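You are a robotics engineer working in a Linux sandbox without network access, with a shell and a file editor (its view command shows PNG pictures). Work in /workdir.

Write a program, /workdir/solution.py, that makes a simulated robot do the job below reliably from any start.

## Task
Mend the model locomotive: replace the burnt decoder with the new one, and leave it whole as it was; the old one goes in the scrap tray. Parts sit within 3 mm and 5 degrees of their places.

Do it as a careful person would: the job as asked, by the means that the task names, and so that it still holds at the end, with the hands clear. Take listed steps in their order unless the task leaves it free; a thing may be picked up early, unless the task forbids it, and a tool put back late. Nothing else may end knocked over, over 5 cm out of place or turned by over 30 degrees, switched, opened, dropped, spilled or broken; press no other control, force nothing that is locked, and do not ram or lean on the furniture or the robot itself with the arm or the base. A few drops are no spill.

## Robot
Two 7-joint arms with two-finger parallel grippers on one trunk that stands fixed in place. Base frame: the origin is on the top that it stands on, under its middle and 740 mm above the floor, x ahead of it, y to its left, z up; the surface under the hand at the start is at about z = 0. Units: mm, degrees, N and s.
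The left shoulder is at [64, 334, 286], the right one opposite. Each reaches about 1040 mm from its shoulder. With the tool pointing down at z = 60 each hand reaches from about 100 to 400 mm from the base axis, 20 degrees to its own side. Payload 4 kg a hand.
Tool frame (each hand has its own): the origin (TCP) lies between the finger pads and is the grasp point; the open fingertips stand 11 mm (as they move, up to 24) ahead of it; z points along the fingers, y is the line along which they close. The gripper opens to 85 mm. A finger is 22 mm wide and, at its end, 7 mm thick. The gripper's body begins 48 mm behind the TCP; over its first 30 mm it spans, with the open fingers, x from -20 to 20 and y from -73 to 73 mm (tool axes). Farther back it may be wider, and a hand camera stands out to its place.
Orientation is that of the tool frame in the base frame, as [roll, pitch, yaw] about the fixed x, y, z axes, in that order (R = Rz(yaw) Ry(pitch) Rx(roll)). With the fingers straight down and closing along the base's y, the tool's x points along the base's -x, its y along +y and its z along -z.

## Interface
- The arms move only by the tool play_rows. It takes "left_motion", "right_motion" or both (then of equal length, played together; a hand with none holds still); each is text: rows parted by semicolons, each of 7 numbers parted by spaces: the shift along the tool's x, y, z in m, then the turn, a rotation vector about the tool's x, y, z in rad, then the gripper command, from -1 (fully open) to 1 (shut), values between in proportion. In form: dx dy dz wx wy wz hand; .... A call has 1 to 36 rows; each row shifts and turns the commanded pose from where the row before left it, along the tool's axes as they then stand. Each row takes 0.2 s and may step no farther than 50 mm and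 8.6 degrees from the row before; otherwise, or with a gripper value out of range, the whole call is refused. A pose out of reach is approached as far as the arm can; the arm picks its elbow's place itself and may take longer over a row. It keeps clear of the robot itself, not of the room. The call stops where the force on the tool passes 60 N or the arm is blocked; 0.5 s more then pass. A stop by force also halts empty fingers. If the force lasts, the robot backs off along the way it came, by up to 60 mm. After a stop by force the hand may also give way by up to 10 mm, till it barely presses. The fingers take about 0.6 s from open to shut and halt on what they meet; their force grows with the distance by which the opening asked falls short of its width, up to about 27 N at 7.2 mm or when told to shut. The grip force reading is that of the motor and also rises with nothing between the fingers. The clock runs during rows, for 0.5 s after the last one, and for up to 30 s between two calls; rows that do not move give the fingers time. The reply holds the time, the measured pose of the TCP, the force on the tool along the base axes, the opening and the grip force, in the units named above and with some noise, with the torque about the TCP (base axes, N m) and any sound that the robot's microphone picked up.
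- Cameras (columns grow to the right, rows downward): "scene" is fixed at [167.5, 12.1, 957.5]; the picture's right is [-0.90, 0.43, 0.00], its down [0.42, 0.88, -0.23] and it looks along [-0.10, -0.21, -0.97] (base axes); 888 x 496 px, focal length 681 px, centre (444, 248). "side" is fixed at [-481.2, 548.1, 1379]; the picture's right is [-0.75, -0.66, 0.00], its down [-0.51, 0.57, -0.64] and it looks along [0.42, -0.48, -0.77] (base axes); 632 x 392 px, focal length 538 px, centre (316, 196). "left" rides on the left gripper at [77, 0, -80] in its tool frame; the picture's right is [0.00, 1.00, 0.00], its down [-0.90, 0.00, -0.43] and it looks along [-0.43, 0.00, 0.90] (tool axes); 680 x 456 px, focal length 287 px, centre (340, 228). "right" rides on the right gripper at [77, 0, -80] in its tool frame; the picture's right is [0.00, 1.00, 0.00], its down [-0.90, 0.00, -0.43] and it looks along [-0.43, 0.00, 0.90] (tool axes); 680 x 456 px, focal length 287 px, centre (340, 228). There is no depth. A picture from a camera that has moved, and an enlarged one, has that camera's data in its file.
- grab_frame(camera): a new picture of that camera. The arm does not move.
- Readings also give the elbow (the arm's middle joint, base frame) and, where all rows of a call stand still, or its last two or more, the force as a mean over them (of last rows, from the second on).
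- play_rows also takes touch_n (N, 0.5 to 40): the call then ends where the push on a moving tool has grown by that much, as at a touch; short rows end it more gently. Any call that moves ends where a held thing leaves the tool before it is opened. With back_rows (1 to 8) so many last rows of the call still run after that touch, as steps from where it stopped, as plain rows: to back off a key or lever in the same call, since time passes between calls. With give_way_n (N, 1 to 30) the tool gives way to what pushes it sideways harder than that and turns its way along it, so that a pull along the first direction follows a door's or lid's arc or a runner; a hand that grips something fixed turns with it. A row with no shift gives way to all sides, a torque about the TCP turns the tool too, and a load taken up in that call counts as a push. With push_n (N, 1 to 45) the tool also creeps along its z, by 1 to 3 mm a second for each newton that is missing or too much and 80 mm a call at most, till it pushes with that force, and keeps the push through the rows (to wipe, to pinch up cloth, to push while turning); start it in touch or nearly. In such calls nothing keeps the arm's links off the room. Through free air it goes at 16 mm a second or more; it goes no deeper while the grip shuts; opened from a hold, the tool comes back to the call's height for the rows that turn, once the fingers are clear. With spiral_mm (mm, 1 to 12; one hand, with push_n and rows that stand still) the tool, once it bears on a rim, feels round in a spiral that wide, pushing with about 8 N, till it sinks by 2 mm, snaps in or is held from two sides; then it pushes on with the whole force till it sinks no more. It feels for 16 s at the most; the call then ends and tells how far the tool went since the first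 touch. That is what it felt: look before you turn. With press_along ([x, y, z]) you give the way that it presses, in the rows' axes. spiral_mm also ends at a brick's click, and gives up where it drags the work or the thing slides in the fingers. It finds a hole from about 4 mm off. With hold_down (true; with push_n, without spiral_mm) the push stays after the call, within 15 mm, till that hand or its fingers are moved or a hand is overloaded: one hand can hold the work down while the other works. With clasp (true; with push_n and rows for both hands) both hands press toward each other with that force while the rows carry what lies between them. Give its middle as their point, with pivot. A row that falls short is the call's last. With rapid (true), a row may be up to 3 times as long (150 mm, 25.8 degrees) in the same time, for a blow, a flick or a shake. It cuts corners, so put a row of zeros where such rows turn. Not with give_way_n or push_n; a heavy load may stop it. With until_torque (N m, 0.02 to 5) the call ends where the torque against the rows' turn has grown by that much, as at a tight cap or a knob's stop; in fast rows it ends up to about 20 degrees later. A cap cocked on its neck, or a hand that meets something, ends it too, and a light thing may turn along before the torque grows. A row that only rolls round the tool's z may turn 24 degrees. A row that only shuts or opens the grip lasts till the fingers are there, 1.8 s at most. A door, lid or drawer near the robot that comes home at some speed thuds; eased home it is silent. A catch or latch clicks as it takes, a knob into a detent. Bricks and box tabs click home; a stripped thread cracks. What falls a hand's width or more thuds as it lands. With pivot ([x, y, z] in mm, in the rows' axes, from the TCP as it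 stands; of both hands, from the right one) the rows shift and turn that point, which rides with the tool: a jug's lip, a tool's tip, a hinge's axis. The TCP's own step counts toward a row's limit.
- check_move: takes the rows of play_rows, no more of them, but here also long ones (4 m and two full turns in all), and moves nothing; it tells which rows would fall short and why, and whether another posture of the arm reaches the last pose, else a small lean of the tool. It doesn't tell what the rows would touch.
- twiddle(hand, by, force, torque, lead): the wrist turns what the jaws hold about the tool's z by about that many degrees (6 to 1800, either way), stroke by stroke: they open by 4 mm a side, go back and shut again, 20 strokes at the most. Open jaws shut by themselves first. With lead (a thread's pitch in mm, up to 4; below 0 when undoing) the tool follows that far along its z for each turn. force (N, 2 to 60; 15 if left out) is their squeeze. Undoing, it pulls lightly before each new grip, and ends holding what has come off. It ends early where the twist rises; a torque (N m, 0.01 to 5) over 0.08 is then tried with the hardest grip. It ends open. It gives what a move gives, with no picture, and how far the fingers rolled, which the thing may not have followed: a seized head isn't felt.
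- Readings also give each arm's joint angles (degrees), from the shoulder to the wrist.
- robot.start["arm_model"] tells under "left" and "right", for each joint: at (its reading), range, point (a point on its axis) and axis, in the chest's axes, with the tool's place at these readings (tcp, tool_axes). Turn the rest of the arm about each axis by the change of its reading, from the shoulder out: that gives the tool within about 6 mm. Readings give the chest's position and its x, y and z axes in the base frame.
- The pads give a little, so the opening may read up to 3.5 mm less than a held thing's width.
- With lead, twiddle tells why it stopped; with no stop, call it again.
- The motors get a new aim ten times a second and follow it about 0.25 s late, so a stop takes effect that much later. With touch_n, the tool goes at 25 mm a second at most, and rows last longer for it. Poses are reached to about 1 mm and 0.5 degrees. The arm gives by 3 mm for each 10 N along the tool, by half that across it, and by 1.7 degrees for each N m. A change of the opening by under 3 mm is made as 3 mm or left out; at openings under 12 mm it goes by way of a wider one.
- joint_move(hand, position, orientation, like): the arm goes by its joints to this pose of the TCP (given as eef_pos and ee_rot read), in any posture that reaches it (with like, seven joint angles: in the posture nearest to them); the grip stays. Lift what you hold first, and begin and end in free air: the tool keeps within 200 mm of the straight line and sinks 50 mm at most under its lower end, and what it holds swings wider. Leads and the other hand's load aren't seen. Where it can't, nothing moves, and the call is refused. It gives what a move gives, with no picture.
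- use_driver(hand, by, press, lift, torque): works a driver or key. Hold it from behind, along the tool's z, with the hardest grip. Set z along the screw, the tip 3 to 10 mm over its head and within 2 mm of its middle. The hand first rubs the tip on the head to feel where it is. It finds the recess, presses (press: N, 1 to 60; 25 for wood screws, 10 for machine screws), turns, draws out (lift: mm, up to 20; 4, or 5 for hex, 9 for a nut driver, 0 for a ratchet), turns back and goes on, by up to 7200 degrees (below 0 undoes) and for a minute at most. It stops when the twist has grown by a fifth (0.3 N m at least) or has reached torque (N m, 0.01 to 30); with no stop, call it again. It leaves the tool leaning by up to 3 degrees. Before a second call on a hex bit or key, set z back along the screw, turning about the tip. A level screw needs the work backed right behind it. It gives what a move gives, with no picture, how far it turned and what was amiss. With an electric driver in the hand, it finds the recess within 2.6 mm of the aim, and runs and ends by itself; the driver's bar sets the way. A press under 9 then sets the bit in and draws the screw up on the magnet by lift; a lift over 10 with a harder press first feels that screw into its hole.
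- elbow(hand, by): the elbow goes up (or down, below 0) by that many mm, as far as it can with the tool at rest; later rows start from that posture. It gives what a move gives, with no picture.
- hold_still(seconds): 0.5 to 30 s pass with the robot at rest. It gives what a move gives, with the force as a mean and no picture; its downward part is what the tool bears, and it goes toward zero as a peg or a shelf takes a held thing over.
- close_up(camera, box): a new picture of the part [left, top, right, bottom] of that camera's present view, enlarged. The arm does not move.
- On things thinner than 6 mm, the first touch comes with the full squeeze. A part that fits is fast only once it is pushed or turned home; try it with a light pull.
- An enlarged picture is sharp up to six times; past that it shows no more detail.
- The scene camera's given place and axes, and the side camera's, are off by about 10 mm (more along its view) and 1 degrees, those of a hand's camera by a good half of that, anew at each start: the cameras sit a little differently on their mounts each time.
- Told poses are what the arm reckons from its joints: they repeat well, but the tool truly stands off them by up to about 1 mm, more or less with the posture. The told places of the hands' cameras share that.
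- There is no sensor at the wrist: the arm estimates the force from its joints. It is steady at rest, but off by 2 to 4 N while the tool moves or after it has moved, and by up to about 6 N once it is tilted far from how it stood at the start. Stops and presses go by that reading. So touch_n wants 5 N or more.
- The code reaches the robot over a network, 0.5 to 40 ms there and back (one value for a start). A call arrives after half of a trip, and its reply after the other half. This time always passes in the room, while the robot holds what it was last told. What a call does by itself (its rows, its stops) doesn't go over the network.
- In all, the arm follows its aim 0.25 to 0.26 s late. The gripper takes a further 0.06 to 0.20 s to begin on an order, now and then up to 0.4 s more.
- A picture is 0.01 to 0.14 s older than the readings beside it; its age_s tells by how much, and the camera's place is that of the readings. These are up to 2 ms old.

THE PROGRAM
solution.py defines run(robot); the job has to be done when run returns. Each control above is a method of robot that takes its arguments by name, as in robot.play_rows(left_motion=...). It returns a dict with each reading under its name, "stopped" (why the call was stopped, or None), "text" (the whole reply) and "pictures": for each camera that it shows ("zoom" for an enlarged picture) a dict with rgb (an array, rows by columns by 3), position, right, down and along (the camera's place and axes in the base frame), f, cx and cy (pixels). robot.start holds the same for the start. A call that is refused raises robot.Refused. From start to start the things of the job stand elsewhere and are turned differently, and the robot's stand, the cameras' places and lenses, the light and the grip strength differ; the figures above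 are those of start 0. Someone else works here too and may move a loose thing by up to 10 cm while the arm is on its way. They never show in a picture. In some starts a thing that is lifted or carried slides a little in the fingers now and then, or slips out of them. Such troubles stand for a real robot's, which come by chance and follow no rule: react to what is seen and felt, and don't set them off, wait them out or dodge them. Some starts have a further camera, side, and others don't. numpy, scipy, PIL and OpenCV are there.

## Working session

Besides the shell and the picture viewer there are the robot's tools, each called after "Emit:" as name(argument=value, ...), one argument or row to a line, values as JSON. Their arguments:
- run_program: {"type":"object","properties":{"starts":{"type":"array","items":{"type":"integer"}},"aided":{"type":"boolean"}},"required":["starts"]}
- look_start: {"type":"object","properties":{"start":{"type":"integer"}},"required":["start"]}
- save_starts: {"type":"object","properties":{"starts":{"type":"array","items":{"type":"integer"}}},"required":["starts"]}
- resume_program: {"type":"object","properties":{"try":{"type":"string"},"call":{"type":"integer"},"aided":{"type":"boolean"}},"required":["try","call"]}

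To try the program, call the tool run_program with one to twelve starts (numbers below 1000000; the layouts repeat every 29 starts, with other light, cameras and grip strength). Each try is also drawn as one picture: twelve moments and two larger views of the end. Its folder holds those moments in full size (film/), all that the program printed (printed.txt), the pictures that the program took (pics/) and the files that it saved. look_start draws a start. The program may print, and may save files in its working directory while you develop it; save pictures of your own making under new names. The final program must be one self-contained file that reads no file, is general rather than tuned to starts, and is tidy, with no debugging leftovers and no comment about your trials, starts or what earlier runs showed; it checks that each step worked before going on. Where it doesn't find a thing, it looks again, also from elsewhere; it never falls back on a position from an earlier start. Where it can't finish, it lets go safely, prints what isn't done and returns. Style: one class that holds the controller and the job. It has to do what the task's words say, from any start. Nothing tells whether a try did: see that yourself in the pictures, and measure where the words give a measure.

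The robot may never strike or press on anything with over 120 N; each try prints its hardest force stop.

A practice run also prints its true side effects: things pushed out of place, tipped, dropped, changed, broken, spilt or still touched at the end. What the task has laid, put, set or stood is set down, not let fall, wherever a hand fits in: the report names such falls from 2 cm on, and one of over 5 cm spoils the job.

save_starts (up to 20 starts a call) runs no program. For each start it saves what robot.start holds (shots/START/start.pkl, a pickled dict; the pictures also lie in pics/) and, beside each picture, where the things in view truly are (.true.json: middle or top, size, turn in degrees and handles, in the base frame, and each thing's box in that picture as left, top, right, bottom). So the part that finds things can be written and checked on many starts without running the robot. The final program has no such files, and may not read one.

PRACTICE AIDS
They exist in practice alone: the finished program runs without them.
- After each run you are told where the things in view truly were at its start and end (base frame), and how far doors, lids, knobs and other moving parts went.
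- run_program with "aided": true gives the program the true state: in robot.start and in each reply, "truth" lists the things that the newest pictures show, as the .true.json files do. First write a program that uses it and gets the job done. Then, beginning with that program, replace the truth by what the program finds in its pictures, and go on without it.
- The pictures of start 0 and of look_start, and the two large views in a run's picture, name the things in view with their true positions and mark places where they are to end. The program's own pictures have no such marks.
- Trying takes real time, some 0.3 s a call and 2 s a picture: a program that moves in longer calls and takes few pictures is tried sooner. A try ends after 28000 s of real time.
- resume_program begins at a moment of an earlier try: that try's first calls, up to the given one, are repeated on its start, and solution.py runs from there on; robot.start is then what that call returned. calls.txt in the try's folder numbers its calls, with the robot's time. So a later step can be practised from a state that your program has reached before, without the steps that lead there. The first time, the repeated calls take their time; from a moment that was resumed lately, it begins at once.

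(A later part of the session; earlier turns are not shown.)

```bash
cd /workdir && sed -n 461,900p sol.py
```

```text
    @staticmethod
    def told_camera(picture):
        return pose(picture['position'], np.transpose([picture[axis] for axis in ('right', 'down', 'along')]))

    def camera(self, view, error=None):
        return view.told @ nudged(np.eye(4), self.mount_error if error is None else error)

    def view(self, picture):
        screens = {'fingers': (self.tool(), finger_boxes(self.width()))}
        if self.held:
            screens[self.held.name] = (self.tool() @ self.held.grip, MODELS[self.held.name].boxes + [[-1], [1]])
        return Bag(rgb=cv2.GaussianBlur(picture['rgb'].astype(np.float32), (0, 0), 1), f=picture['f'],
                   centre=np.array([picture['cx'], picture['cy']]) - .5, size=np.array(picture['rgb'].shape[1::-1]),
                   told=self.told_camera(picture), screens=screens, masks={})

    def look(self, points=None, margin=6):
        """A picture from the left hand, enlarged round the points if some are given."""
        if points is not None:
            whole = self.view(self.robot.start['pictures']['left'])
            whole.told = self.tool() @ self.camera_in_tool
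            pixels, depth = project(whole, inv(self.camera(whole)), points)
            zoom = np.min(whole.size / (np.ptp(pixels, axis=0) + 2 * margin * whole.f / depth.mean()))
            if zoom > 1.05:
                half = whole.size / min(zoom, 5) / 2
                middle = np.clip((pixels.min(0) + pixels.max(0)) / 2, half, whole.size - half)
                box = [int(round(value)) for value in (*middle - half, *middle + half)]
                return self.view(self.ask('close_up', camera='left', box=box)['pictures']['zoom'])
        return self.view(self.ask('grab_frame', camera='left')['pictures']['left'])

    def balance_colours(self, view):
        """Takes the commonest colour on the table near the robot for the table's, and so learns the colour cast."""
        ground = np.insert(GRID[70:300:2, 40:150:2], 2, 0, axis=2)
        colours = sample(view.rgb, project(view, inv(self.camera(view)), ground)[0]).reshape(-1, 3) + 1
        colours /= colours.sum(1, keepdims=True)
        commonest = max(colours[::20], key=lambda colour: np.sum(norm(colours - colour, axis=1) < .012))
        self.balance = np.float32(TABLE_COLOUR / colours[norm(colours - commonest, axis=1) < .015].mean(0))

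    def mask(self, view, colour):
        if colour not in view.masks:
            red, green, blue = np.moveaxis(view.rgb * self.balance, -1, 0)
            total = red + green + blue + 10
            view.masks[colour] = np.float32(COLOURS[colour]((red - blue) / total, (2 * green - red - blue) / total))
        return view.masks[colour]

    def render(self, thing, T, view, pixels):
        """Which part of the thing each pixel shows: -1 for none, -2 behind the hand or outside the picture."""
        camera = self.camera(view)
        eye, rays = camera[:3, 3], np.c_[(pixels - view.centre) / view.f, np.ones(len(pixels))] @ camera[:3, :3].T
        reach = ray_hits(thing.boxes, T, eye, rays)
        for index in thing.discs:
            low, high = thing.boxes[index, :, :2]
            hits = apply(inv(T), eye + rays * reach[:, [index]].clip(max=1e4))[:, :2]
            reach[norm((2 * hits - low - high) / (high - low), axis=1) > 1, index] = np.inf
        part = np.where(np.isfinite(reach.min(1)), reach.argmin(1), -1)
        for name, (place, solid) in view.screens.items():
            if MODELS.get(name) is not thing:
                part[ray_hits(solid, place, eye, rays).min(1) < reach.min(1)] = -2
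        part[np.any((pixels < 3) | (pixels > view.size - 4), axis=1)] = -2
        return part

    def likeness(self, thing, T, views, count=22):
        """Overlap (0 to 1) of the thing's colours at that pose with those in the two views that show it best."""
        scores = []
        for view in views:
            outline = project(view, inv(self.camera(view)) @ T, thing.corners)[0].clip(0, view.size)
            spread = (np.arange(count ** 2)[:, None] * [.7548777, .5698403] % 1 - .5) * 1.4 + .5
            pixels = outline.min(0) + np.ptp(outline, axis=0) * spread
            part = self.render(thing, T, view, pixels)
            shown = np.array(thing.colours + ['', ''])[part]
            both = either = 0
            for colour in set(thing.colours):
                counts = shown == colour if colour in DULL else (part > -2) & ~np.isin(shown, DULL)
                seen = (sample(self.mask(view, colour), pixels[None])[0] > .5) & counts
                weight = 2 if colour in ('orange', 'gold') else 1
                both += weight * np.sum(seen & (shown == colour))
                either += weight * np.sum(seen | (shown == colour))
            scores.append(both / (either + count / 2))
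        return np.mean(sorted(scores)[-2:])

    def climb(self, thing, T, views, steps, axes=np.eye(3)):
        """Improves the likeness by ever smaller steps (mm and degrees) along the axes."""
        best = self.likeness(thing, T, views, 36)
        for scale in (1, .5, .25):
            for _ in range(8):
                before = best
                for step in [sign * scale * row for row in np.diag(steps) if row.any() for sign in (1, -1)]:
                    trial = nudged(T, step, axes)
                    score = self.likeness(thing, trial, views, 36)
                    if score > best + .002:
                        best, T = score, trial
                if best == before:
                    break
        return T

    def match_edges(self, thing, T, view, reach):
        """Pairs the thing's outline, colour borders and creases with edges in the picture within reach (mm)."""
        local = inv(self.camera(view)) @ T
        sight = inv(local)[:3, 3] - thing.points
        front = [np.sum(normal * sight, 1) > 0 for normal in (thing.first, thing.second)]
        tangent, corner = np.cross(thing.first, thing.second), thing.first + thing.second
        outward = unit(np.cross(tangent, sight))
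        outward *= np.sign(np.sum(outward * corner, 1))[:, None]
        inner, outer = (self.render(thing, T, view, project(view, local, thing.points + side * outward)[0])
                        for side in (-.7, .7))
        names = np.array(thing.colours + ['', ''])
        own = (inner == thing.part) | ((outer == thing.part) & front[0] & front[1])
        crease = front[0] & front[1] & (inner == outer) & np.isin(names[inner], thing.creased)
        visible = own & (front[0] | front[1]) & (np.minimum(inner, outer) > -2)
        keep = np.flatnonzero(visible & (crease | (names[inner] != names[outer])))
        if len(keep) < 5:
            return None
        points = (thing.points + (front[0] ^ front[1])[:, None] * thing.radius * (outward - corner))[keep]
        pixels, depth = project(view, local, points)
        along = unit(project(view, local, points + tangent[keep])[0] - pixels)
        across = along[:, ::-1] * [1, -1]
        across *= np.sign(np.sum(across * (project(view, local, points + outward[keep])[0] - pixels), 1))[:, None]
        scale = np.median(depth) / view.f
        span = int(max(2, reach / scale)) + 5
        steps = np.arange(-span, span + 1)

        def profile(image):
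            lines = pixels[:, None] + steps[:, None] * across[:, None]
            return sum(sample(image, lines + s * along[:, None]) for s in (-2, 0, 2)) / 3

        inside = sum((1. * (names[inner] == colour) - (names[outer] == colour))[keep, None]
                     * profile(self.mask(view, colour)) for colour in set(thing.colours))
        border = cv2.filter2D(inside, -1, np.array([[1, 1, 1, 0, 0, 0, -1, -1, -1]]) / 3).clip(0, 1)
        for colour in thing.creased:
            solid = cv2.dilate(profile(self.mask(view, colour)), np.ones((1, 7)))
            border = np.where((crease & (names[inner] == colour))[keep, None], solid, border)
        slope = norm(np.gradient(profile(view.rgb), axis=1), axis=2)
        rows = np.arange(len(keep))
        best = np.argmax(np.sqrt(slope) * border * (1 - .3 * abs(steps) / span) * (abs(steps) <= span - 4), axis=1)
        found = (border[rows, best] > .4) & (slope[rows, best] > 1.5)
        best = best.clip(3, 2 * span - 3)
        for _ in range(2):
            best += np.argmax([slope[rows, best + d] for d in (-1, 0, 1)], axis=0) - 1
        before, peak, after = (slope[rows, best + d] for d in (-1, 0, 1))
        shift = steps[best] + np.clip((before - after) / (2 * np.minimum(before + after - 2 * peak, -1e-6)), -.5, .5)
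        return Bag(view=view, points=points[found], across=across[found], scale=scale, sought=len(keep),
                   pixels=(pixels + shift[:, None] * across)[found]) if found.any() else None

    def fit(self, thing, prior, slack, views, axes=np.eye(3), reaches=(3, 1.5, .8, .5), calibrate=False):
        """Refines a pose on the edges in the views; gives it with the share of the edges that then lie on the model.

        slack is how far the prior may be off, along and about the axes. With calibrate the error in the camera's
        mounting is found along with it.
        """
        free = 12 if calibrate else 6
        slack, x = np.r_[slack, 5, 5, 8, .6, .6, .6][:free], np.r_[np.zeros(6), self.mount_error]
        for reach in reaches:
            matches = [m for m in (self.match_edges(thing, nudged(prior, x[:6], axes), v, reach) for v in views) if m]
            if not matches:
                return prior, 0
            noise = np.concatenate([np.full(len(m.points), np.hypot(.1, .7 * m.scale)) for m in matches])
            weight = np.concatenate([np.full(len(m.points), 50 / max(m.sought, 50)) for m in matches]) / noise ** 2

            def misses(x):
                T = nudged(prior, x[:6], axes)
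                gaps = [project(m.view, inv(self.camera(m.view, x[6:])) @ T, m.points)[0] - m.pixels for m in matches]
                return np.concatenate([m.scale * np.sum(m.across * gap, 1) for m, gap in zip(matches, gaps)])

            for tolerance in (.6, .4, .25, .15):
                miss = misses(x)
                slopes = np.array([(misses(x + d) - miss) / .01 for d in .01 * np.eye(12)[:free]])
                trust = weight / (1 + (miss / (noise + tolerance * reach)) ** 2) ** 2
                x[:free] -= np.linalg.solve(slopes * trust @ slopes.T + np.diag(slack ** -2),
                                            slopes * trust @ miss + x[:free] / slack ** 2)
            self.mount_error = x[6:].copy()
        return nudged(prior, x[:6], axes), np.sum(abs(misses(x)) < 3 * noise) / sum(m.sought for m in matches)

    # Finding things

    def ground_map(self, views, colour, height):
        """For each view and table cell whether that colour shows there at that height; NaN where it can't be seen."""
        layers = []
        for view in views:
            pixels = project(view, inv(self.camera(view)), np.insert(GRID, 2, height, axis=2))[0]
            visible = np.pad(np.ones(view.size[::-1] - 2, np.float32), 1)
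            for place, box in [(place, box) for place, solid in view.screens.values() for box in solid]:
                outline = project(view, inv(self.camera(view)) @ place, corners([box]))[0]
                cv2.fillConvexPoly(visible, cv2.convexHull(np.int32(outline.clip(-5000, 5000))), 0)
            layers.append(np.where(sample(visible, pixels) > .5, sample(self.mask(view, colour), pixels), np.nan))
        return np.array(layers)

    def find_flat(self, name, views):
        """Finds a thing that always stands on the table by its template; tells whether it did."""
        patches, yaws = TEMPLATES[name]
        maps = {}
        for colour, height, *_ in patches:
            layers = self.ground_map(views, colour, height)
            maps[colour] = np.float32((np.nansum(layers, 0) + .004) / (np.isfinite(layers).sum(0) + .01))
        size = int(max(norm(np.abs([xs, ys]).max(1)) for _, _, xs, ys, _ in patches) / CELL) + 2
        offsets = CELL * (np.stack(np.mgrid[-size:size + 1, -size:size + 1][::-1], -1))
        best, place = 0, None
        for yaw in yaws:
            local, score = offsets @ turn('z', yaw)[:2, :2], 0
            for colour, _, xs, ys, weight in patches:
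                depth = np.minimum(local - [xs[0], ys[0]], [xs[1], ys[1]] - local).min(2)
                kernel = np.float32(np.clip(depth / CELL + .5, 0, 1))
                score += weight * cv2.filter2D(maps[colour], -1, kernel / kernel.sum(), borderType=cv2.BORDER_CONSTANT)
            cell = np.unravel_index(np.argmax(score), score.shape)
            if score[cell] > best:
                best, place = score[cell], pose([*GRID[cell], 0], turn('z', yaw))
        found = best > .55
        if found and name == 'tray':
            fits = [self.fit_tray(place @ pose(rotation=turn('z', yaw)), views) for yaw in (0, 90)]
            place, share = max(fits, key=lambda fit: fit[1])
            found = share > .4
        if found:
            self.places[name] = place @ LEAFLET_SLOPE if name == 'leaflet' else place
        return found

    def fit_tray(self, prior, views):
        place, share = self.fit(MODELS['tray'], prior, [4, 4, .3, .2, .2, 3], views, reaches=(5, 3, 1.5))
        return level(place, 0), share

    def spots(self, name, view):
        """Rays toward the patches in a picture that have the colour and size of the thing's mark."""
        thing, camera = MODELS[name], self.camera(view)
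        size = np.prod(np.ptp(thing.boxes[thing.mark], axis=0).clip(5)) ** (1 / 3) * view.f / camera[2, 3]
        mask = self.mask(view, thing.colours[thing.mark])
        blob = cv2.GaussianBlur(mask, (0, 0), size / 2) - cv2.GaussianBlur(mask, (0, 0), size * 1.2)
        peaks = np.argwhere((blob > .08) & (blob >= cv2.dilate(blob, np.ones((2 * int(size) + 1,) * 2))))
        rays = unit(np.c_[(peaks[:, ::-1] - view.centre) / view.f, np.ones(len(peaks))] @ camera[:3, :3].T)
        wanted = rays[:, 2] < -.4
        lookalikes = {'leaflet'} if name in ('shell', 'chassis') else {'leaflet', *HOMES} - {name}
        for other in lookalikes & set(self.places):
            wanted &= np.isinf(ray_hits(SOLIDS[other] + [[-2], [2]], self.places[other], camera[:3, 3], rays).min(1))
        return rays[wanted]

    def refine(self, thing, T, views):
        stride = thing.size / 12
        T = self.climb(thing, T, views, [stride, stride, stride, 0, 0, 8])
        for _ in range(2):
            T, share = self.fit(thing, T, [4, 4, 4, 3, 3, 6], views, reaches=(stride, stride / 2, .8))
        likeness = self.likeness(thing, T, views, 40)
        sunk = max(0, -3 - apply(T, thing.corners)[:, 2].min())
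        return Bag(place=T, likeness=likeness, score=likeness + share / 3 - sunk / 20)

    def search(self, name, views):
        """The pose in which the thing best explains the views, with its likeness.

        Where the fit leaves a doubt, the other ways of lying on the same spot are tried as well.
        """
        thing, guesses = MODELS[name], []
        mark, middle = centroid(thing.boxes[np.equal(thing.colours, thing.colours[thing.mark])]), centroid(thing.boxes)
        on_rails = name == 'chassis' or (name == 'shell' and self.latched[name])
        rests, floors = (thing.rests[:1], [DECK]) if on_rails else (thing.rests, [0, 12, DECK])
        for view in views:
            eye = self.camera(view)[:3, 3]
            for ray, rest, floor in product(self.spots(name, view), rests, floors):
                trials = []
                for yaw in range(0, 360, 24):
                    T = resting(thing, turn('z', yaw) @ rest, (0, 0), floor)
                    T[:3, 3] += eye + ray * (apply(T, mark) - eye)[2] / ray[2] - apply(T, mark)
                    trials.append(T)
                T = max(trials, key=lambda T: self.likeness(thing, T, [view], 14))
                on_table = np.all((T[:2, 3] > GRID[0, 0]) & (T[:2, 3] < GRID[-1, -1]))
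                if on_table and (name != 'chassis' or apart(T, self.places[name])[0] < 130):
                    guesses.append(T)
        guesses = sorted(guesses, key=lambda T: -self.likeness(thing, T, views))[:6]
        if name in self.places:
            guesses.append(self.places[name])
        if not guesses:
            return None, 0
        best = max((self.refine(thing, T, views) for T in guesses), key=lambda fit: fit.score)
        if best.likeness > .3 and best.score < 1.1:
            heading = level(best.place, 0)[:3, :3]
            others = [pose(apply(best.place, middle), heading @ turn('z', flip) @ rest) @ pose(-middle)
                      for rest, flip in product(rests, (0, 180))]
            best = max([best] + [self.refine(thing, T, views) for T in others], key=lambda fit: fit.score)
        return best.place, best.likeness

    def get_ready_to_look(self):
        """Opens the empty fingers out of the camera's way, and undoes a flip of the wrist."""
        if not self.held:
            self.set_jaws(54)
            if self.reading['left_joint angles'][5] < 0:
                self.attempt(lambda: self.rest('left'))

    def overlook(self, index):
        self.get_ready_to_look()
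        self.travel(OVERLOOKS[index])
        self.overviews = self.overviews[-2:] + [self.look()]

    def spot(self, name, views):
        """Looks for a thing in pictures from afar; tells whether it shows."""
        if name in TEMPLATES:
            return self.find_flat(name, views)
        place, likeness = self.search(name, views)
        if likeness > .3:
            self.places[name] = place
        return likeness > .3

    def hunt(self, name):
        """Looks over the table from one place after another till the thing shows."""
        for index in range(len(OVERLOOKS)):
            self.overlook(index)
            if index >= 2 and self.spot(name, self.overviews):
                return
        raise RuntimeError('the %s is nowhere to be seen' % name)

    def views_of(self, name, heights=(90, 140, 210), margin=20):
        """Pictures of where the thing should be, from two sides."""
        self.get_ready_to_look()
        place, views, used = self.places[name], [], []
        points = apply(place, MODELS[name].corners)
        middle = np.r_[points.mean(0)[:2], points[:, 2].max()]
        now = sum(self.twist(self.aim['left']))
        inward = unit(OVERLOOKS[0][:3, 3] - middle) * [1, 1, 0]
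        for height, shift, swing in product(heights, (0, 80, 200), (0, 45, -45, 90, -90, 135, -135, 180)):
            T = pose(middle + height * UP + shift * inward, facing(now + swing))
            eye = (T @ self.camera_in_tool)[:3, 3]
            pixel = apply(inv(T @ self.camera_in_tool), middle)
            if (all(unit(eye - middle) @ other < .9 for other in used) and -.6 < pixel[1] / pixel[2] < .2
                    and abs(pixel[0] / pixel[2]) < .8 and self.strain(T) < .6 and self.clearance(T, 55) > 12
                    and self.in_sight(name, place, middle + 4 * UP, T) and self.way(T)):
                self.travel(T)
                views.append(self.look(points, margin))
                used.append(unit(eye - middle))
                if len(views) == 2:
                    break
        return views or [self.look()]

    def inspect(self, name):
        """Measures where the thing lies now, and looks for it anew if it has gone. Gives the pictures it used."""
        lost = name not in self.places
        for _ in range(5):
            if lost:
                self.hunt(name)
            views, expected = self.views_of(name), self.places[name]
            place, likeness = self.search(name, views)
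            lost = likeness < .45
            if not lost:
                self.places[name] = place
                if apart(place, expected)[0] < 20:
                    return views
        raise RuntimeError('the %s could not be made out' % name)

    def track(self, name):
        """Corrects the place of a thing from a close picture; it must be nearly where it was."""
        thing, prior = MODELS[name], self.places[name]
        views = [self.look(apply(prior, thing.corners))]
        place, share = self.fit(thing, prior, [2, 2, .6, .5, .5, 1.5], views)
        if share < .3 or self.likeness(thing, place, views) < .45:
            raise RuntimeError('the %s is not where it was' % name)
        self.places[name] = place

    def track_chassis(self, views):
        """Measures the chassis by its circuit board. It rolls on the rails, so it may have gone some way along them."""
        for again in (False, True):
            views = self.inspect('chassis') if again else views
            prior = level(self.places['chassis'], DECK)
            place, share = self.fit(MODELS['chassis'], prior, [3, 2, .5, .3, .3, 1], views, prior[:3, :3],
                                    reaches=(5, 3, 1.5, .8, .5))
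            if share > .35:
                self.places['chassis'] = place
                return
        raise RuntimeError('the circuit board does not show clearly')

    def check_grip(self):
        """Measures how the load sits in the fingers. It counts as slid only if that fits the picture much better."""
        held, thing, tool = self.held, MODELS[self.held.name], self.tool()
        if abs(self.width() - held.width) > 4:
            raise RuntimeError('the %s has left the fingers' % held.name)
        prior, axes, size = tool @ held.grip, tool[:3, :3], thing.size
        views = [self.look(apply(prior, thing.corners), size / 3)]
        fits = [self.fit(thing, prior, [.05] * 6, views, axes, (.8,)),
                self.fit(thing, prior, [1, 1, 1, .7, 1.5, .7], views, axes, (1.5, .8, .5))]
        if fits[1][1] < .85 or max(apart(fits[1][0], prior)) > 1.5:
            for sag, tilt in product((0, size / 6), (0, -12, 12, -25, 25)):
                T = nudged(raised(prior, -sag), [0, 0, 0, 0, tilt, 0], axes)
                T = self.climb(thing, T, views, [size / 12, 0, size / 12, 0, size / 20, 0], axes)
                T, _ = self.fit(thing, T, [5, 1, 5, .7, 8, .7], views, axes)
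                fits.append(self.fit(thing, T, [5, 1, 5, .7, 8, .7], views, axes, (1.5, .8, .5)))
        scores = [self.likeness(thing, T, views, 40) + share - min(sum(apart(T, prior)) / 100, .1) for T, share in fits]
        scores[0] += .08
        if max(scores) > .8:
            held.grip = inv(tool) @ fits[np.argmax(scores)][0]
        if max(scores) <= .8 or np.any(np.greater(apart(held.grip, held.first_grip), (2 + size / 7, 28))):
            raise RuntimeError('the %s has slid in the fingers' % held.name)

    def map_clutter(self):
        """Notes where the overviews show neither the table nor a known thing; wide patches count as tall."""
        layers = self.ground_map(self.overviews, 'table', 0)
        cells = np.insert(GRID[::2, ::2], 2, 0, axis=2)
        for layer, view in zip(layers, self.overviews):
            eye = self.camera(view)[:3, 3]
            hits = [ray_hits(SOLIDS[name] + [[-10], [10]], place, eye, cells.reshape(-1, 3) - eye).min(1)
                    for name, place in self.places.items()]
            hidden = np.isfinite(np.min(hits, axis=0)).reshape(cells.shape[:2])
            layer[hidden.repeat(2, 0).repeat(2, 1)] = np.nan
        unknown = np.uint8(np.isfinite(layers).any(0) & (np.nansum(layers, 0) < .5))
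        for width, height in ((14, 18), (38, 75)):
            patches = cv2.morphologyEx(unknown, cv2.MORPH_OPEN, np.ones((width // CELL,) * 2))
            self.clutter[height] = CELL * cv2.distanceTransform(1 - patches, cv2.DIST_L2, 5)

    def table_places(self, name, rotations=None, patch=64):
        """Poses for the thing on bare table, the best in each patch for each rotation.

        Their costs are low where it stands upright, with room and close by.
        """
        thing = MODELS[name]
        for layer in np.uint8(self.ground_map(self.overviews, 'table', 0) > .5):
            self.bare |= cv2.erode(cv2.medianBlur(layer, 3), np.ones((3, 3)))
        free = self.bare & np.array([self.distance(np.insert(row, 2, 10, axis=1), {name}) > 9.9 for row in GRID])
        room = CELL * cv2.distanceTransform(np.pad(free[1:-1, 1:-1], 1), cv2.DIST_L2, 5)
        spots = GRID[::4, ::4].reshape(-1, 2)
        patches = spots // patch @ [100, 1]
        remoteness = (norm(spots - HUB, axis=1) + norm(spots - self.shoulder, axis=1)) / 20
        if 'leaflet' in self.places:
            foot = apply(inv(self.places['leaflet']), np.insert(spots, 2, 0, axis=1))
            remoteness -= box_distance(SOLIDS['leaflet'], foot).clip(max=150) / 10
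        choices = []
        for rotation in rotations or [turn('z', yaw) @ rest for rest in thing.rests for yaw in range(0, 360, 15)]:
            outline = spots[:, None] + (thing.points[::len(thing.points) // 80] @ rotation.T)[:, :2]
            gap = sample(room, (outline - GRID[0, 0]) / CELL).min(1)
            cost = remoteness - gap.clip(max=25) + slant(rotation[:, 2]) / 12
            if name != 'new decoder' and 'new decoder' in self.places:
                cost += (80 - norm(outline - self.places['new decoder'][:2, 3], axis=2).min(1)).clip(0) / 3
            order = np.array([i for i in np.argsort(cost) if gap[i] >= 3], int)
            cheapest = order[np.unique(patches[order], return_index=True)[1]]
            choices += [(cost[i], resting(thing, rotation, spots[i], 0)) for i in cheapest]
        return choices

    def tray_places(self):
        """Poses for the burnt decoder in the tray, with costs that are low in the middle."""
        thing, tray = MODELS['burnt decoder'], self.places['tray']
        return [(np.hypot(x, y) / 3, resting(thing, tray[:3, :3] @ turn('z', yaw) @ rest, apply(tray, [x, y, 0]), 4))
                for rest, yaw, x, y in product(thing.rests, range(0, 360, 30), (0, -12, 12), (0, -9, 9))]

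    # Planning

    def home(self, name):
        return self.places['chassis'] @ HOMES[name]

    def pressing(self, grasp):
        """The pose of the hand when it has pressed home a thing that it holds so."""
        return self.home(grasp.name) @ inv(grasp.grip)
```

```bash
cd /workdir && sed -n 901,1333p sol.py
```

```text
    def suits(self, tool, grasp, spare=RELEASE, margin=1.2):
        """Whether the hand fits in at that pose, both shut on the thing and opened by so much to spare."""
        return (slant(-tool[:3, 2]) < MOST_LEAN and abs(self.twist(tool)[0]) < 166 - margin
                and all(self.clearance(tool, grasp.width + gap, {grasp.name}) > margin for gap in (0, spare)))

    def serves(self, grasp, tilt=LEVEL_ENOUGH, margin=1.2):
        """Whether the thing can be pressed home as it is held."""
        return grasp.central and tilt_in_hand(grasp) < tilt and self.suits(self.pressing(grasp), grasp, margin=margin)

    def strain(self, tool):
        """A cost for poses of the hand that lean or lie near the wrist's limit, the robot or a pose that went wrong."""
        return (slant(-tool[:3, 2]) ** 2 / 300
                + max(0, abs(self.twist(tool)[0]) - 135) / 8
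                + max(0, 30 - own_gap(tool)) / 2
                + sum(max(0, 20 - np.dot(apart(tool, T), [.5, .125])) for T in self.mishaps))

    def grasps(self, name, place, limit=181):
        """The ways to take the thing at that place so that it tilts by no more than limit in the hand, easiest first.

        With the limit LEVEL_ENOUGH they must also serve to press it home.
        """
        found, direct = [], limit == LEVEL_ENOUGH
        for way in fitting_grasps(name):
            tool = place @ inv(way.grip)
            if abs(tool[2, 1]) > .45 or slant(-tool[:3, 2]) > MOST_LEAN or tilt_in_hand(way) > limit:
                continue
            for lift, spare in product((0, 2, 4) if direct else (0, 2, 4, 6), (12, RELEASE)):
                T = raised(tool, lift)
                grasp = Bag(name=name, grip=inv(T) @ place, width=way.width, spare=spare, central=way.central)
                if (self.suits(T, grasp, spare) and self.in_sight(name, place, apply(place, way.spot), T)
                        and (not direct or self.serves(grasp))):
                    # Seen square on, a face tells little about the tilt.
                    square_on = abs(unit((inv(grasp.grip) @ self.camera_in_tool)[:3, 3])).max() > .96
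                    grasp.cost = (way.cost + self.strain(T) + 10 * abs(T[2, 1]) + lift - spare / 3 + 2 * square_on
                                  + max(0, 5 - self.clearance(T, way.width + spare, {name}))
                                  + (1.5 * self.strain(self.pressing(grasp)) if direct else tilt_in_hand(grasp) / 5))
                    found.append(grasp)
                    break
        return sorted(found, key=lambda grasp: grasp.cost)

    def place_for(self, grasp, choices, limit, via=()):
        """The cheapest of the choices (cost, place) where a thing that is held so can be set down, or None.

        A thing that is still needed must lie so that the next grasp can bring its tilt in the hand within the limit.
        """
        needed = grasp.name != 'burnt decoder'
        tools = [(cost, place @ inv(grasp.grip)) for cost, place in choices
                 if not needed or slant(place[:3, 2]) < limit + MOST_LEAN]
        tools = [(cost, tool) for cost, tool in tools if slant(-tool[:3, 2]) < MOST_LEAN]
        if not tools or limit > max(LEVEL_ENOUGH, tilt_in_hand(grasp)) or (via and not self.way(*via)):
            return None
        tools.sort(key=lambda choice: choice[0] + self.strain(choice[1]) + apart(choice[1], self.aim['left'])[1] / 40)
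        unreachable = []
        for tool in islice((tool for _, tool in tools if self.suits(tool, grasp)), 150):
            if len(unreachable) < 12 and all(sum(apart(tool, T)) > 40 for T in unreachable):
                place = tool @ grasp.grip
                again = [place @ inv(way.grip) for way in self.grasps(grasp.name, place, limit)[:1]] if needed else []
                if again or not needed:
                    if self.way(*via, tool, *again, grasp=grasp):
                        return place
                    unreachable.append(tool)
        return None

    def best_place(self, grasp, choices):
        """The place that gets a thing that is held so furthest toward its goal, or None."""
        places = (self.place_for(grasp, choices, limit) for limit in TILT_STEPS)
        return next((place for place in places if place is not None), None)

    def choose_grasp(self, name):
        """A grasp in which the thing can go to its goal, or else to a place where it can be taken better, or None."""
        place, scrap = self.places[name], name == 'burnt decoder'
        for grasp in [] if scrap else self.grasps(name, place, LEVEL_ENOUGH)[:8]:
            if self.way(place @ inv(grasp.grip), self.pressing(grasp), grasp=grasp):
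                return grasp
        choices = self.tray_places() if scrap else self.table_places(name)
        others = [grasp for grasp in self.grasps(name, place) if grasp.central or not self.latched[name]]
        for limit, grasp in product(TILT_STEPS[:1] if scrap else TILT_STEPS, others[:40]):
            if self.place_for(grasp, choices, limit, [place @ inv(grasp.grip)]) is not None:
                return grasp
        return None

    def choose_drag(self, name):
        """Where the shut fingertips can bear on the thing, and a shift that slides it to where it can be taken."""
        thing, place = MODELS[name], self.places[name]
        body, outline = apply(place, corners(thing.boxes[:1])), apply(place, thing.points[::5]).clip([-1e3, -1e3, 8])
        top = [*body.mean(0)[:2], body[:, 2].max()]
        tools = [pose(top, facing(heading, lean)) @ pose([0, 0, -finger_length(0)])
                 for heading, lean in product(range(0, 360, 15), (0, -20, 20))]
        tools = sorted([T for T in tools if self.clearance(T, 0, {name}) > 1], key=self.strain)
        goals = self.table_places(name, [place[:3, :3]], 24)
        shifts = [(cost, (goal - place)[:3, 3] * [1, 1, 0]) for cost, goal in goals]
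        # Dragged sideways, a thing tends to roll over.
        shifts = sorted([way for way in shifts if 20 < norm(way[1]) < 120],
                        key=lambda way: way[0] + norm(way[1]) / 10 - 30 * (unit(way[1]) @ place[:3, 0]) ** 2)
        least, tries = min(3, self.distance(outline, {name}).min()) - 1, 0
        for _, shift in shifts:
            steps = np.linspace(0, shift, 12)
            if self.distance(np.concatenate(outline + steps[:, None]), {name}).min() < least:
                continue
            fitting = [T for T in tools if all(self.clearance(pose(step) @ T, 0, {name}) > 1 for step in steps[1::2])]
            for tool in fitting[:12:4] if self.grasps(name, pose(shift) @ place) else []:
                tries += 1
                if tries < 12 and self.way(tool, pose(shift) @ tool):
                    return tool, shift
        raise RuntimeError('the %s lies so that the hand cannot take it' % name)

    # Handling

    def holding(self, name):
        return self.held is not None and self.held.name == name

    def seated(self, name, distance=3, angle=5):
        """Whether the thing was last seen that close to its home on the chassis."""
        return np.all(np.less(apart(self.places[name], self.home(name)), (distance, angle)))

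    def in_tray(self):
        middle = apply(inv(self.places['tray']), self.places['burnt decoder'][:3, 3])
        return abs(middle[0]) < 36 and abs(middle[1]) < 31 and middle[2] < 24

    def shut_on(self, name):
        """Shuts the fingers, and gives the pose of the tool as they took hold.

        On a clipped-on shell they shut with the hand already rising: the squeeze alone may free the clips, which catch
        again unless the shell leaves at once.
        """
        start, tool = self.aim['left'], self.tool()
        self.last_taken = name
        if name != 'shell' or not self.latched[name]:
            self.set_jaws(0)
            return self.tool()
        self.move(raised(start, -3))
        wide, self.opening['left'] = self.opening['left'], 0
        self.play([raised(start, 3 * row) for row in range(6)], openings=[wide] + [0] * 5)
        if self.latched[name]:
            self.move(raised(start, 2), step=1.5)
        return raised(tool, 2)

    def pick(self, grasp):
        """Closes the fingers on the thing, looking once more just above it and with the fingers round it."""
        name = grasp.name
        self.set_jaws(grasp.width + grasp.spare)
        goal = self.places[name] @ inv(grasp.grip)
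        away = unit(UP - goal[2, 1] * goal[:3, 1]) * (np.ptp(MODELS[name].corners[:, 2]) + 4)
        self.mishaps.append(goal)
        self.travel(pose(away) @ goal)
        self.track(name)
        self.settle(pose(away) @ self.places[name] @ inv(grasp.grip))
        if self.move(pose(-away) @ self.aim['left'], step=4, still=1, touch_n=7):
            raise RuntimeError('the fingers met something beside the %s' % name)
        self.track(name)
        self.settle(self.places[name] @ inv(grasp.grip))
        tool = self.shut_on(name)
        if abs(self.width() - grasp.width) > 3:
            self.set_jaws(grasp.width + grasp.spare)
            raise RuntimeError('the fingers did not close on the %s' % name)
        self.mishaps.pop()
        grasp.grip = grasp.first_grip = inv(tool) @ self.places.pop(name)
        self.held = grasp

    def unplug(self):
        """Rocks a decoder loose and draws it slowly out; a straight pull would lift the chassis off the rails."""
        name, start = self.held.name, self.aim['left']
        pivot = self.home(name) @ pose([0, 0, -4.5])
        for angle in (-9, -12, 9):
            rocked = pivot @ pose(rotation=turn('y', angle)) @ inv(pivot) @ start
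            self.move(rocked, angle=1.4)
            self.move(pose(8.5 * UP + pivot[:3, 0] * angle / 9) @ rocked, step=.7)
            if not self.latched[name]:
                return
            self.move(start, step=1, angle=1.5)

    def drag(self, name):
        """Slides a thing out of a spot that is too cramped for a grasp."""
        tool, shift = self.choose_drag(name)
        self.set_jaws(0)
        self.travel(raised(tool, 12))
        if self.move(raised(tool, -6), step=1.5, touch_n=5):
            bearing = raised(self.aim['left'], -2.2)
            self.move(bearing, pose(shift) @ bearing, step=4)
        self.places[name] = pose(shift) @ self.places[name]
        self.move(raised(self.aim['left'], 40), step=8)

    def take(self, name):
        """Takes the thing and lifts it, easing it off the chassis if it sits there."""
        fast = self.seated(name, 5, 10)
        self.latched[name] &= fast
        grasp = self.choose_grasp(name)
        if not grasp:
            if not fast:
                self.drag(name)
            raise RuntimeError('there was no room to take the %s' % name)
        self.pick(grasp)
        if fast and name != 'shell':
            self.unplug()
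        if self.latched[name]:
            self.mishaps.append(self.aim['left'])
            raise RuntimeError('the %s did not come loose' % name)
        over_chassis = (self.tool() @ self.held.grip)[2, 3] > DECK - 10
        self.move(raised(self.aim['left'], 55 if over_chassis and name == 'shell' else 30), step=10, still=2)
        self.check_grip()

    def release(self):
        """Opens the fingers and draws the hand up off the thing."""
        held, self.held, tool = self.held, None, self.tool()
        self.places[held.name] = tool @ held.grip
        self.set_jaws(held.width + RELEASE)
        self.back_off(pose(45 * unit(UP - tool[2, 1] * tool[:3, 1])) @ self.aim['left'], 10)

    def carry(self, choices):
        """Takes the load to just above the best of the places, and gives that place."""
        for _ in range(3):
            place = self.best_place(self.held, choices)
            if place is None:
                raise RuntimeError('there is no room for the %s' % self.held.name)
            tool = place @ inv(self.held.grip)
            self.travel(raised(tool, 35))
            self.check_grip()
            if max(apart(place @ inv(self.held.grip), tool)) < 4:
                break
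        return place

    def set_down(self, place):
        """Lowers the load gently to its place and lets go."""
        tool = place @ inv(self.held.grip)
        self.settle(raised(tool, 30))
        if self.move(raised(tool, 3), step=4, touch_n=6) or self.move(raised(tool, -.7), step=1, still=1, touch_n=6):
            self.check_grip()
            if (self.tool() @ self.held.grip - place)[2, 3] > 3.5 + MODELS[self.held.name].size / 20:
                self.mishaps.append(tool)
                raise RuntimeError('something is in the way of the %s' % self.held.name)
        self.release()

    def press_home(self):
        """Lines the load up over its home on the chassis and presses it in, feeling for the way if it meets a rim."""
        name = self.held.name
        hover, force, rims = PRESSING[name]

        def goal(height):
            return raised(self.pressing(self.held), height)

        def height():
            return (self.tool() - goal(0))[2, 3]

        for rim in rims:
            back = unit((goal(0) @ self.camera_in_tool - goal(0))[:3, 3] * [1, 1, 0]) * MODELS[name].size * -.55
            self.travel(pose(back) @ goal(60))
            self.track_chassis([self.look(apply(self.places['chassis'], MODELS['chassis'].corners), 10)])
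            for _ in range(3):
                self.check_grip()
                if max(apart(self.tool(), goal(hover + 18))) < 4:
                    break
                self.travel(goal(hover + 18))
            self.settle(goal(hover))
            start = self.aim['left']
            self.move(raised(start, -hover), step=1, touch_n=6)
            if rim < height() < 10:
                down = list(-self.aim['left'][2, :3])
                self.move(self.aim['left'], still=3, push_n=force, spiral_mm=3, press_along=down)
            if height() < rim:
                self.move(raised(self.aim['left'], -height() - force / 3), step=1, touch_n=force)
            if self.latched[name]:
                self.move(raised(self.tool(), -2), step=2)
                return
            self.back_off(raised(start, 10), 2)
        raise RuntimeError('the %s did not snap home' % name)

    # The job

    def park_right_arm(self):
        """Puts the right hand aside, if possible with the upper arm leaning away from the work."""
        self.move(pose(RESTS['right']['position'], turn('xyz', RESTS['right']['orientation'])), hand='right')
        self.attempt(lambda: self.rest('right'))

    def survey(self):
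        """Finds the things, and calibrates the hand camera on the shell."""
        for index in range(3):
            self.overlook(index)
        self.balance_colours(self.overviews[0])
        self.find_flat('leaflet', self.overviews)
        if not self.spot('shell', self.overviews):
            self.hunt('shell')
        place = self.climb(MODELS['shell'], level(self.places['shell'], DECK), self.overviews, [8, 8, 0, 0, 0, 4])
        self.places['shell'] = place
        views = list(self.overviews)
        for spot, swing in (([45, 0, 135], 80), ([-45, 0, 135], -80), ([0, 0, 100], 0)):
            stops = [place @ pose(spot, facing(share * swing)) for share in (1, .7, .4)]
            self.travel(next(filter(self.way, stops), stops[0]))
            views.append(self.look(apply(place, MODELS['shell'].corners), 18))
        for reaches in ((12, 8, 5, 3), (3, 1.5, .8, .5)):
            place, share = self.fit(MODELS['shell'], level(place, DECK), [10, 10, .3, .2, .2, 3], views,
                                    reaches=reaches, calibrate=True)
        if share < .5:
            raise RuntimeError('the shell does not show clearly enough to calibrate the camera')
        self.places.update({'shell': place, 'chassis': place, 'burnt decoder': place @ SOCKET})
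        self.find_flat('leaflet', self.overviews)
        self.find_flat('pad', self.overviews)
        for name in ('tray', 'new decoder'):
            if not self.spot(name, self.overviews):
                self.hunt(name)
        self.map_clutter()

    def remove_shell(self):
        if not self.holding('shell'):
            self.inspect('shell')
            if self.latched['shell']:
                self.places['chassis'] = level(self.places['shell'], DECK) @ inv(HOMES['shell'])
            outline = apply(inv(self.places['chassis']) @ self.places['shell'], MODELS['shell'].points)
            if box_distance(SOLIDS['chassis'], outline).min() > 20:
                return
            self.take('shell')
        self.set_down(self.carry(self.table_places('shell')))

    def scrap_burnt_decoder(self):
        name = 'burnt decoder'
        if not self.holding(name):
            views = self.inspect(name)
            if self.in_tray():
                return
            if self.seated(name, 15, 12):
                self.track_chassis(views)
            if self.seated(name, 5, 10):
                self.places[name] = self.home(name)
            self.take(name)
        for _ in range(3):
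            place, tray = self.carry(self.tray_places()), self.places['tray']
            if self.fit_tray(tray, [self.look()])[1] > .5:
                break
            if not self.find_flat('tray', self.views_of('tray', (140, 210), 150)):
                self.hunt('tray')
            if apart(tray, self.places['tray'])[0] < 8:
                place = self.carry(self.tray_places())
                break
        self.set_down(place)
        self.inspect(name)
        if not self.in_tray():
            raise RuntimeError('the burnt decoder is not in the tray')

    def take_for_pressing(self, name):
        """Takes the thing so that it can be pressed home, setting it down for a better grasp where that is needed."""
        for _ in range(4):
            if not self.holding(name):
                self.inspect(name)
                self.take(name)
            if self.serves(self.held, 32, -.5) and self.way(self.pressing(self.held)):
                return
            self.set_down(self.carry(self.table_places(name)))
        raise RuntimeError('the %s could not be turned the right way' % name)

    def install(self, name):
        """Presses the thing home on the chassis, unless it has snapped in already, and checks how it sits."""
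        if not self.latched[name]:
            self.take_for_pressing(name)
            self.press_home()
        if self.held:
            self.release()
        views = self.inspect(name)
        if name != 'shell':
            self.track_chassis(views)
            self.latched[name] &= self.seated(name, 8, 15)
        if not (self.latched[name] and self.seated(name)):
            raise RuntimeError('the %s does not sit in its place' % name)

    def recover(self):
        """Gets the hand clear and empty after a setback."""
        self.reading = self.ask('hold_still', seconds=.5)
        if self.held and abs(self.width() - self.held.width) > 4:
            lost, self.held = self.held, None
            self.set_jaws(lost.width + RELEASE)
        elif self.held and self.latched[self.held.name]:
            self.release()
        if not self.held and self.aim['left'][2, 3] < 100:
            self.move(raised(self.aim['left'], 45), step=10)
        aside = pose(20 * unit(np.r_[HUB - self.aim['left'][:2, 3], 0])) @ self.aim['left']
        if own_gap(self.aim['left']) < 30 and self.is_clear(aside, self.held, 3):
            self.move(aside, step=10)
        if self.held:
            self.put_aside()

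    def put_aside(self):
        """Lowers the load onto bare table close by, which sets it level again if it hangs askew, and lets go."""
        held = self.held
        here = self.tool() @ held.grip
        choices = [(cost + apart(place, here)[0] / 10, place) for cost, place in self.table_places(held.name)]
        for grip in (held.grip, held.first_grip):
            place = self.best_place(Bag(**vars(held) | {'grip': grip}), choices)
            if place is not None:
                tool = place @ inv(grip)
                self.travel(raised(tool, MODELS[held.name].size / 2))
                self.move(raised(tool, -1), step=3, still=1, touch_n=10)
                self.release()
                return
        raise RuntimeError('there is no room for the %s' % held.name)

    def put_down_here(self):
        self.move(raised(self.aim['left'], 15 - self.aim['left'][2, 3]), step=4, touch_n=6)
        self.release()

    def attempt(self, action):
        """Tells whether the action worked."""
        try:
            action()
            return True
        except (RuntimeError, self.robot.Refused) as trouble:
            print('Setback:', trouble)
            return False

    def run(self):
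        steps = [('parking the right arm', self.park_right_arm),
                 ('finding the things', self.survey),
                 ('taking the shell off', self.remove_shell),
                 ('putting the burnt decoder in the scrap tray', self.scrap_burnt_decoder),
                 ('plugging the new decoder in', lambda: self.install('new decoder')),
                 ('putting the shell back on', lambda: self.install('shell'))]
        setbacks = 0
        while steps and setbacks < 8:
            if self.attempt(steps[0][1]):
                print('Done:', steps.pop(0)[0])
                setbacks = 0
            else:
                self.attempt(self.recover)
                setbacks += 1
                if setbacks % 2 == 0 and not self.held:
                    self.attempt(lambda: self.rest('left'))
        for letting_go in (self.put_aside, self.put_down_here):
            if self.held:
                self.attempt(letting_go)
        if steps:
            print('Not done:', '; '.join(title for title, _ in steps))


def run(robot):
    Mender(robot).run()
```

Emit:
run_program(
  starts=[209,210,211,212,213,214,215,216],
  aided=true,
)

```text
start 209: the program ran to its end; ended at 285 s after 195 calls; force stops 0; side effects: none; picture: runs/052_start209/film.png
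truly, at the start (base frame, mm): new decoder middle [41.0, -241.0, 10.0], turned 47.0 degrees; locomotive shell middle [180.0, -220.0, 79.0], turned -90.0 degrees; scrap top [68.0, -113.0, 4.0], turned 84.0 degrees; locomotive leaflet middle [411.0, -259.0, 133.0], turned -86.0 degrees; locomotive chassis middle [180.0, -220.0, 46.0], turned -90.0 degrees; antistatic pad middle [160.0, -55.0, 6.0], turned -90.0 degrees; scrap tray middle [68.0, -113.0, 11.0], turned 84.0 degrees; wiring chart middle [469.0, 295.0, 145.0], turned -90.0 degrees
truly, at the end (base frame, mm): new decoder middle [180.0, -240.0, 64.0], turned -91.0 degrees; locomotive shell middle [180.0, -220.0, 79.0], turned -90.0 degrees; burnt decoder middle [70.0, -114.0, 14.0], turned -96.0 degrees; scrap top [68.0, -113.0, 4.0], turned 84.0 degrees; locomotive chassis middle [180.0, -220.0, 46.0], turned -91.0 degrees; scrap tray middle [68.0, -113.0, 11.0], turned 84.0 degrees; locomotive leaflet middle [411.0, -259.0, 133.0], turned -86.0 degrees; antistatic pad middle [160.0, -55.0, 6.0], turned -90.0 degrees; blue plug middle [179.0, 80.0, 7.0], turned -90.0 degrees; blue lead middle [65.0, 109.0, 3.0]
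calls 195 checks 56 pics 40 sim 285 real 640 cpu 76

start 210: the program ran to its end; ended at 306 s after 200 calls; force stops 0; side effects: none; picture: runs/052_start210/film.png
truly, at the start (base frame, mm): new decoder middle [179.0, 19.0, 10.0], turned -151.0 degrees; locomotive shell middle [180.0, -220.0, 79.0], turned -90.0 degrees; scrap top [66.0, -117.0, 4.0], turned -175.0 degrees; locomotive leaflet middle [331.0, -276.0, 133.0], turned -90.0 degrees; locomotive chassis middle [180.0, -220.0, 46.0], turned -90.0 degrees; antistatic pad middle [160.0, -55.0, 6.0], turned -90.0 degrees; wiring chart middle [469.0, 295.0, 145.0], turned -90.0 degrees; blue plug middle [179.0, 80.0, 7.0], turned -90.0 degrees
truly, at the end (base frame, mm): new decoder middle [180.0, -239.0, 64.0], turned -90.0 degrees; locomotive shell middle [180.0, -219.0, 79.0], turned -90.0 degrees; burnt decoder middle [67.0, -116.0, 14.0], turned -85.0 degrees; scrap top [66.0, -117.0, 4.0], turned -175.0 degrees; locomotive chassis middle [180.0, -219.0, 46.0], turned -90.0 degrees; locomotive leaflet middle [331.0, -276.0, 133.0], turned -90.0 degrees; scrap tray middle [66.0, -117.0, 11.0], turned -175.0 degrees; antistatic pad middle [160.0, -55.0, 6.0], turned -90.0 degrees; blue plug middle [179.0, 80.0, 7.0], turned -90.0 degrees; blue lead middle [65.0, 109.0, 3.0]; blue plug middle [179.0, 138.0, 7.0], turned -90.0 degrees
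calls 200 checks 56 pics 41 sim 306 real 713 cpu 84

start 211: the program ran to its end; ended at 264 s after 192 calls; force stops 0; side effects: none; picture: runs/052_start211/film.png
truly, at the start (base frame, mm): new decoder middle [245.0, -342.0, 10.0], turned -95.0 degrees; locomotive shell middle [180.0, -219.0, 79.0], turned -90.0 degrees; scrap top [72.0, -115.0, 4.0], turned 13.0 degrees; locomotive leaflet middle [419.0, -266.0, 133.0], turned -86.0 degrees; locomotive chassis middle [180.0, -220.0, 46.0], turned -90.0 degrees; scrap tray middle [72.0, -115.0, 11.0], turned 13.0 degrees; antistatic pad middle [160.0, -55.0, 6.0], turned -90.0 degrees
truly, at the end (base frame, mm): new decoder middle [180.0, -240.0, 64.0], turned -90.0 degrees; locomotive shell middle [180.0, -219.0, 79.0], turned -90.0 degrees; burnt decoder middle [73.0, -116.0, 14.0], turned -77.0 degrees; scrap top [72.0, -115.0, 4.0], turned 13.0 degrees; locomotive chassis middle [180.0, -220.0, 46.0], turned -90.0 degrees; scrap tray middle [72.0, -115.0, 11.0], turned 13.0 degrees; antistatic pad middle [160.0, -55.0, 6.0], turned -90.0 degrees; locomotive leaflet middle [419.0, -266.0, 133.0], turned -86.0 degrees; blue plug middle [178.0, 80.0, 7.0], turned -90.0 degrees; blue lead middle [65.0, 109.0, 3.0]
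calls 192 checks 56 pics 42 sim 264 real 588 cpu 69

start 212: the program ran to its end; ended at 266 s after 198 calls; force stops 0; side effects: none; picture: runs/052_start212/film.png
truly, at the start (base frame, mm): new decoder middle [255.0, -52.0, 10.0], turned -145.0 degrees; locomotive shell middle [180.0, -219.0, 79.0], turned -90.0 degrees; scrap top [64.0, -124.0, 4.0], turned 175.0 degrees; locomotive leaflet middle [405.0, -237.0, 133.0], turned -94.0 degrees; locomotive chassis middle [180.0, -220.0, 46.0], turned -90.0 degrees; scrap tray middle [64.0, -124.0, 11.0], turned 175.0 degrees; antistatic pad middle [160.0, -55.0, 6.0], turned -90.0 degrees; blue plug middle [178.0, 80.0, 7.0], turned -90.0 degrees
truly, at the end (base frame, mm): new decoder middle [180.0, -240.0, 64.0], turned -90.0 degrees; locomotive shell middle [180.0, -220.0, 79.0], turned -90.0 degrees; burnt decoder middle [65.0, -125.0, 14.0], turned -95.0 degrees; scrap top [64.0, -124.0, 4.0], turned 175.0 degrees; locomotive chassis middle [180.0, -220.0, 46.0], turned -90.0 degrees; locomotive leaflet middle [405.0, -237.0, 133.0], turned -94.0 degrees; scrap tray middle [64.0, -124.0, 11.0], turned 175.0 degrees; antistatic pad middle [160.0, -55.0, 6.0], turned -90.0 degrees; blue plug middle [178.0, 80.0, 7.0], turned -90.0 degrees; blue lead middle [65.0, 109.0, 3.0]
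calls 198 checks 56 pics 41 sim 266 real 617 cpu 67

start 213: the program ran to its end; ended at 274 s after 193 calls; force stops 0; side effects: none; picture: runs/052_start213/film.png
truly, at the start (base frame, mm): new decoder middle [47.0, -76.0, 10.0], turned -96.0 degrees; locomotive shell middle [180.0, -220.0, 79.0], turned -90.0 degrees; scrap top [90.0, -154.0, 4.0], turned -171.0 degrees; locomotive leaflet middle [373.0, -280.0, 133.0], turned -88.0 degrees; locomotive chassis middle [180.0, -220.0, 46.0], turned -90.0 degrees; wiring chart middle [469.0, 295.0, 145.0], turned -90.0 degrees; scrap tray middle [90.0, -154.0, 11.0], turned -171.0 degrees
truly, at the end (base frame, mm): locomotive shell middle [180.0, -219.0, 79.0], turned -90.0 degrees; burnt decoder middle [92.0, -155.0, 14.0], turned -80.0 degrees; scrap top [90.0, -154.0, 4.0], turned -171.0 degrees; locomotive chassis middle [180.0, -220.0, 46.0], turned -90.0 degrees; locomotive leaflet middle [373.0, -280.0, 133.0], turned -88.0 degrees; scrap tray middle [90.0, -154.0, 11.0], turned -171.0 degrees; antistatic pad middle [160.0, -55.0, 6.0], turned -90.0 degrees; blue plug middle [179.0, 80.0, 7.0], turned -90.0 degrees; blue lead middle [65.0, 109.0, 3.0]; blue plug middle [179.0, 138.0, 7.0], turned -90.0 degrees
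calls 193 checks 56 pics 42 sim 274 real 634 cpu 79

start 214: the program ran to its end; ended at 280 s after 198 calls; force stops 0; side effects: none; picture: runs/052_start214/film.png
truly, at the start (base frame, mm): new decoder middle [229.0, -81.0, 10.0], turned -14.0 degrees; locomotive shell middle [180.0, -220.0, 79.0], turned -90.0 degrees; scrap top [87.0, -166.0, 4.0], turned -66.0 degrees; locomotive leaflet middle [408.0, -266.0, 133.0], turned -83.0 degrees; locomotive chassis middle [180.0, -220.0, 46.0], turned -90.0 degrees; wiring chart middle [469.0, 295.0, 145.0], turned -90.0 degrees
truly, at the end (base frame, mm): new decoder middle [180.0, -240.0, 64.0], turned -89.0 degrees; locomotive shell middle [180.0, -220.0, 79.0], turned -89.0 degrees; burnt decoder middle [89.0, -167.0, 14.0], turned -35.0 degrees; scrap top [87.0, -166.0, 4.0], turned -66.0 degrees; locomotive chassis middle [180.0, -220.0, 46.0], turned -89.0 degrees; scrap tray middle [87.0, -166.0, 11.0], turned -66.0 degrees; locomotive leaflet middle [408.0, -266.0, 133.0], turned -83.0 degrees; antistatic pad middle [160.0, -55.0, 6.0], turned -90.0 degrees; blue plug middle [179.0, 80.0, 7.0], turned -90.0 degrees; blue lead middle [65.0, 109.0, 3.0]; blue plug middle [179.0, 138.0, 7.0], turned -90.0 degrees
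calls 198 checks 56 pics 41 sim 280 real 655 cpu 77

start 215: the program ran to its end; ended at 275 s after 200 calls; force stops 0; side effects: none; picture: runs/052_start215/film.png
truly, at the start (base frame, mm): new decoder middle [202.0, -92.0, 10.0], turned -51.0 degrees; locomotive shell middle [180.0, -220.0, 79.0], turned -90.0 degrees; scrap top [70.0, -130.0, 4.0], turned -120.0 degrees; locomotive leaflet middle [359.0, -312.0, 133.0], turned -89.0 degrees; locomotive chassis middle [180.0, -220.0, 46.0], turned -90.0 degrees; wiring chart middle [469.0, 295.0, 145.0], turned -90.0 degrees; scrap tray middle [70.0, -130.0, 11.0], turned -120.0 degrees
truly, at the end (base frame, mm): locomotive shell middle [180.0, -220.0, 79.0], turned -90.0 degrees; burnt decoder middle [71.0, -129.0, 14.0], turned -91.0 degrees; scrap top [70.0, -130.0, 4.0], turned -120.0 degrees; locomotive chassis middle [180.0, -220.0, 46.0], turned -90.0 degrees; locomotive leaflet middle [359.0, -312.0, 133.0], turned -89.0 degrees; scrap tray middle [70.0, -130.0, 11.0], turned -120.0 degrees; antistatic pad middle [160.0, -55.0, 6.0], turned -90.0 degrees; blue plug middle [179.0, 80.0, 7.0], turned -90.0 degrees; blue lead middle [65.0, 109.0, 3.0]; blue plug middle [179.0, 138.0, 7.0], turned -90.0 degrees
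calls 200 checks 56 pics 41 sim 274 real 613 cpu 76

start 216: the program ran to its end; ended at 265 s after 193 calls; force stops 0; side effects: none; picture: runs/052_start216/film.png
truly, at the start (base frame, mm): new decoder middle [254.0, -288.0, 10.0], turned 112.0 degrees; locomotive shell middle [180.0, -220.0, 79.0], turned -90.0 degrees; scrap top [75.0, -128.0, 4.0], turned -82.0 degrees; locomotive leaflet middle [414.0, -275.0, 133.0], turned -93.0 degrees; locomotive chassis middle [180.0, -220.0, 46.0], turned -90.0 degrees; wiring chart middle [469.0, 295.0, 145.0], turned -90.0 degrees
truly, at the end (base frame, mm): locomotive shell middle [180.0, -220.0, 79.0], turned -90.0 degrees; burnt decoder middle [76.0, -129.0, 14.0], turned -81.0 degrees; scrap top [75.0, -128.0, 4.0], turned -82.0 degrees; locomotive chassis middle [180.0, -220.0, 46.0], turned -90.0 degrees; scrap tray middle [75.0, -128.0, 11.0], turned -82.0 degrees; locomotive leaflet middle [414.0, -275.0, 133.0], turned -93.0 degrees; antistatic pad middle [160.0, -55.0, 6.0], turned -90.0 degrees; blue plug middle [179.0, 80.0, 7.0], turned -90.0 degrees; blue lead middle [65.0, 109.0, 3.0]; blue plug middle [179.0, 138.0, 7.0], turned -90.0 degrees
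calls 193 checks 56 pics 42 sim 265 real 596 cpu 72
```

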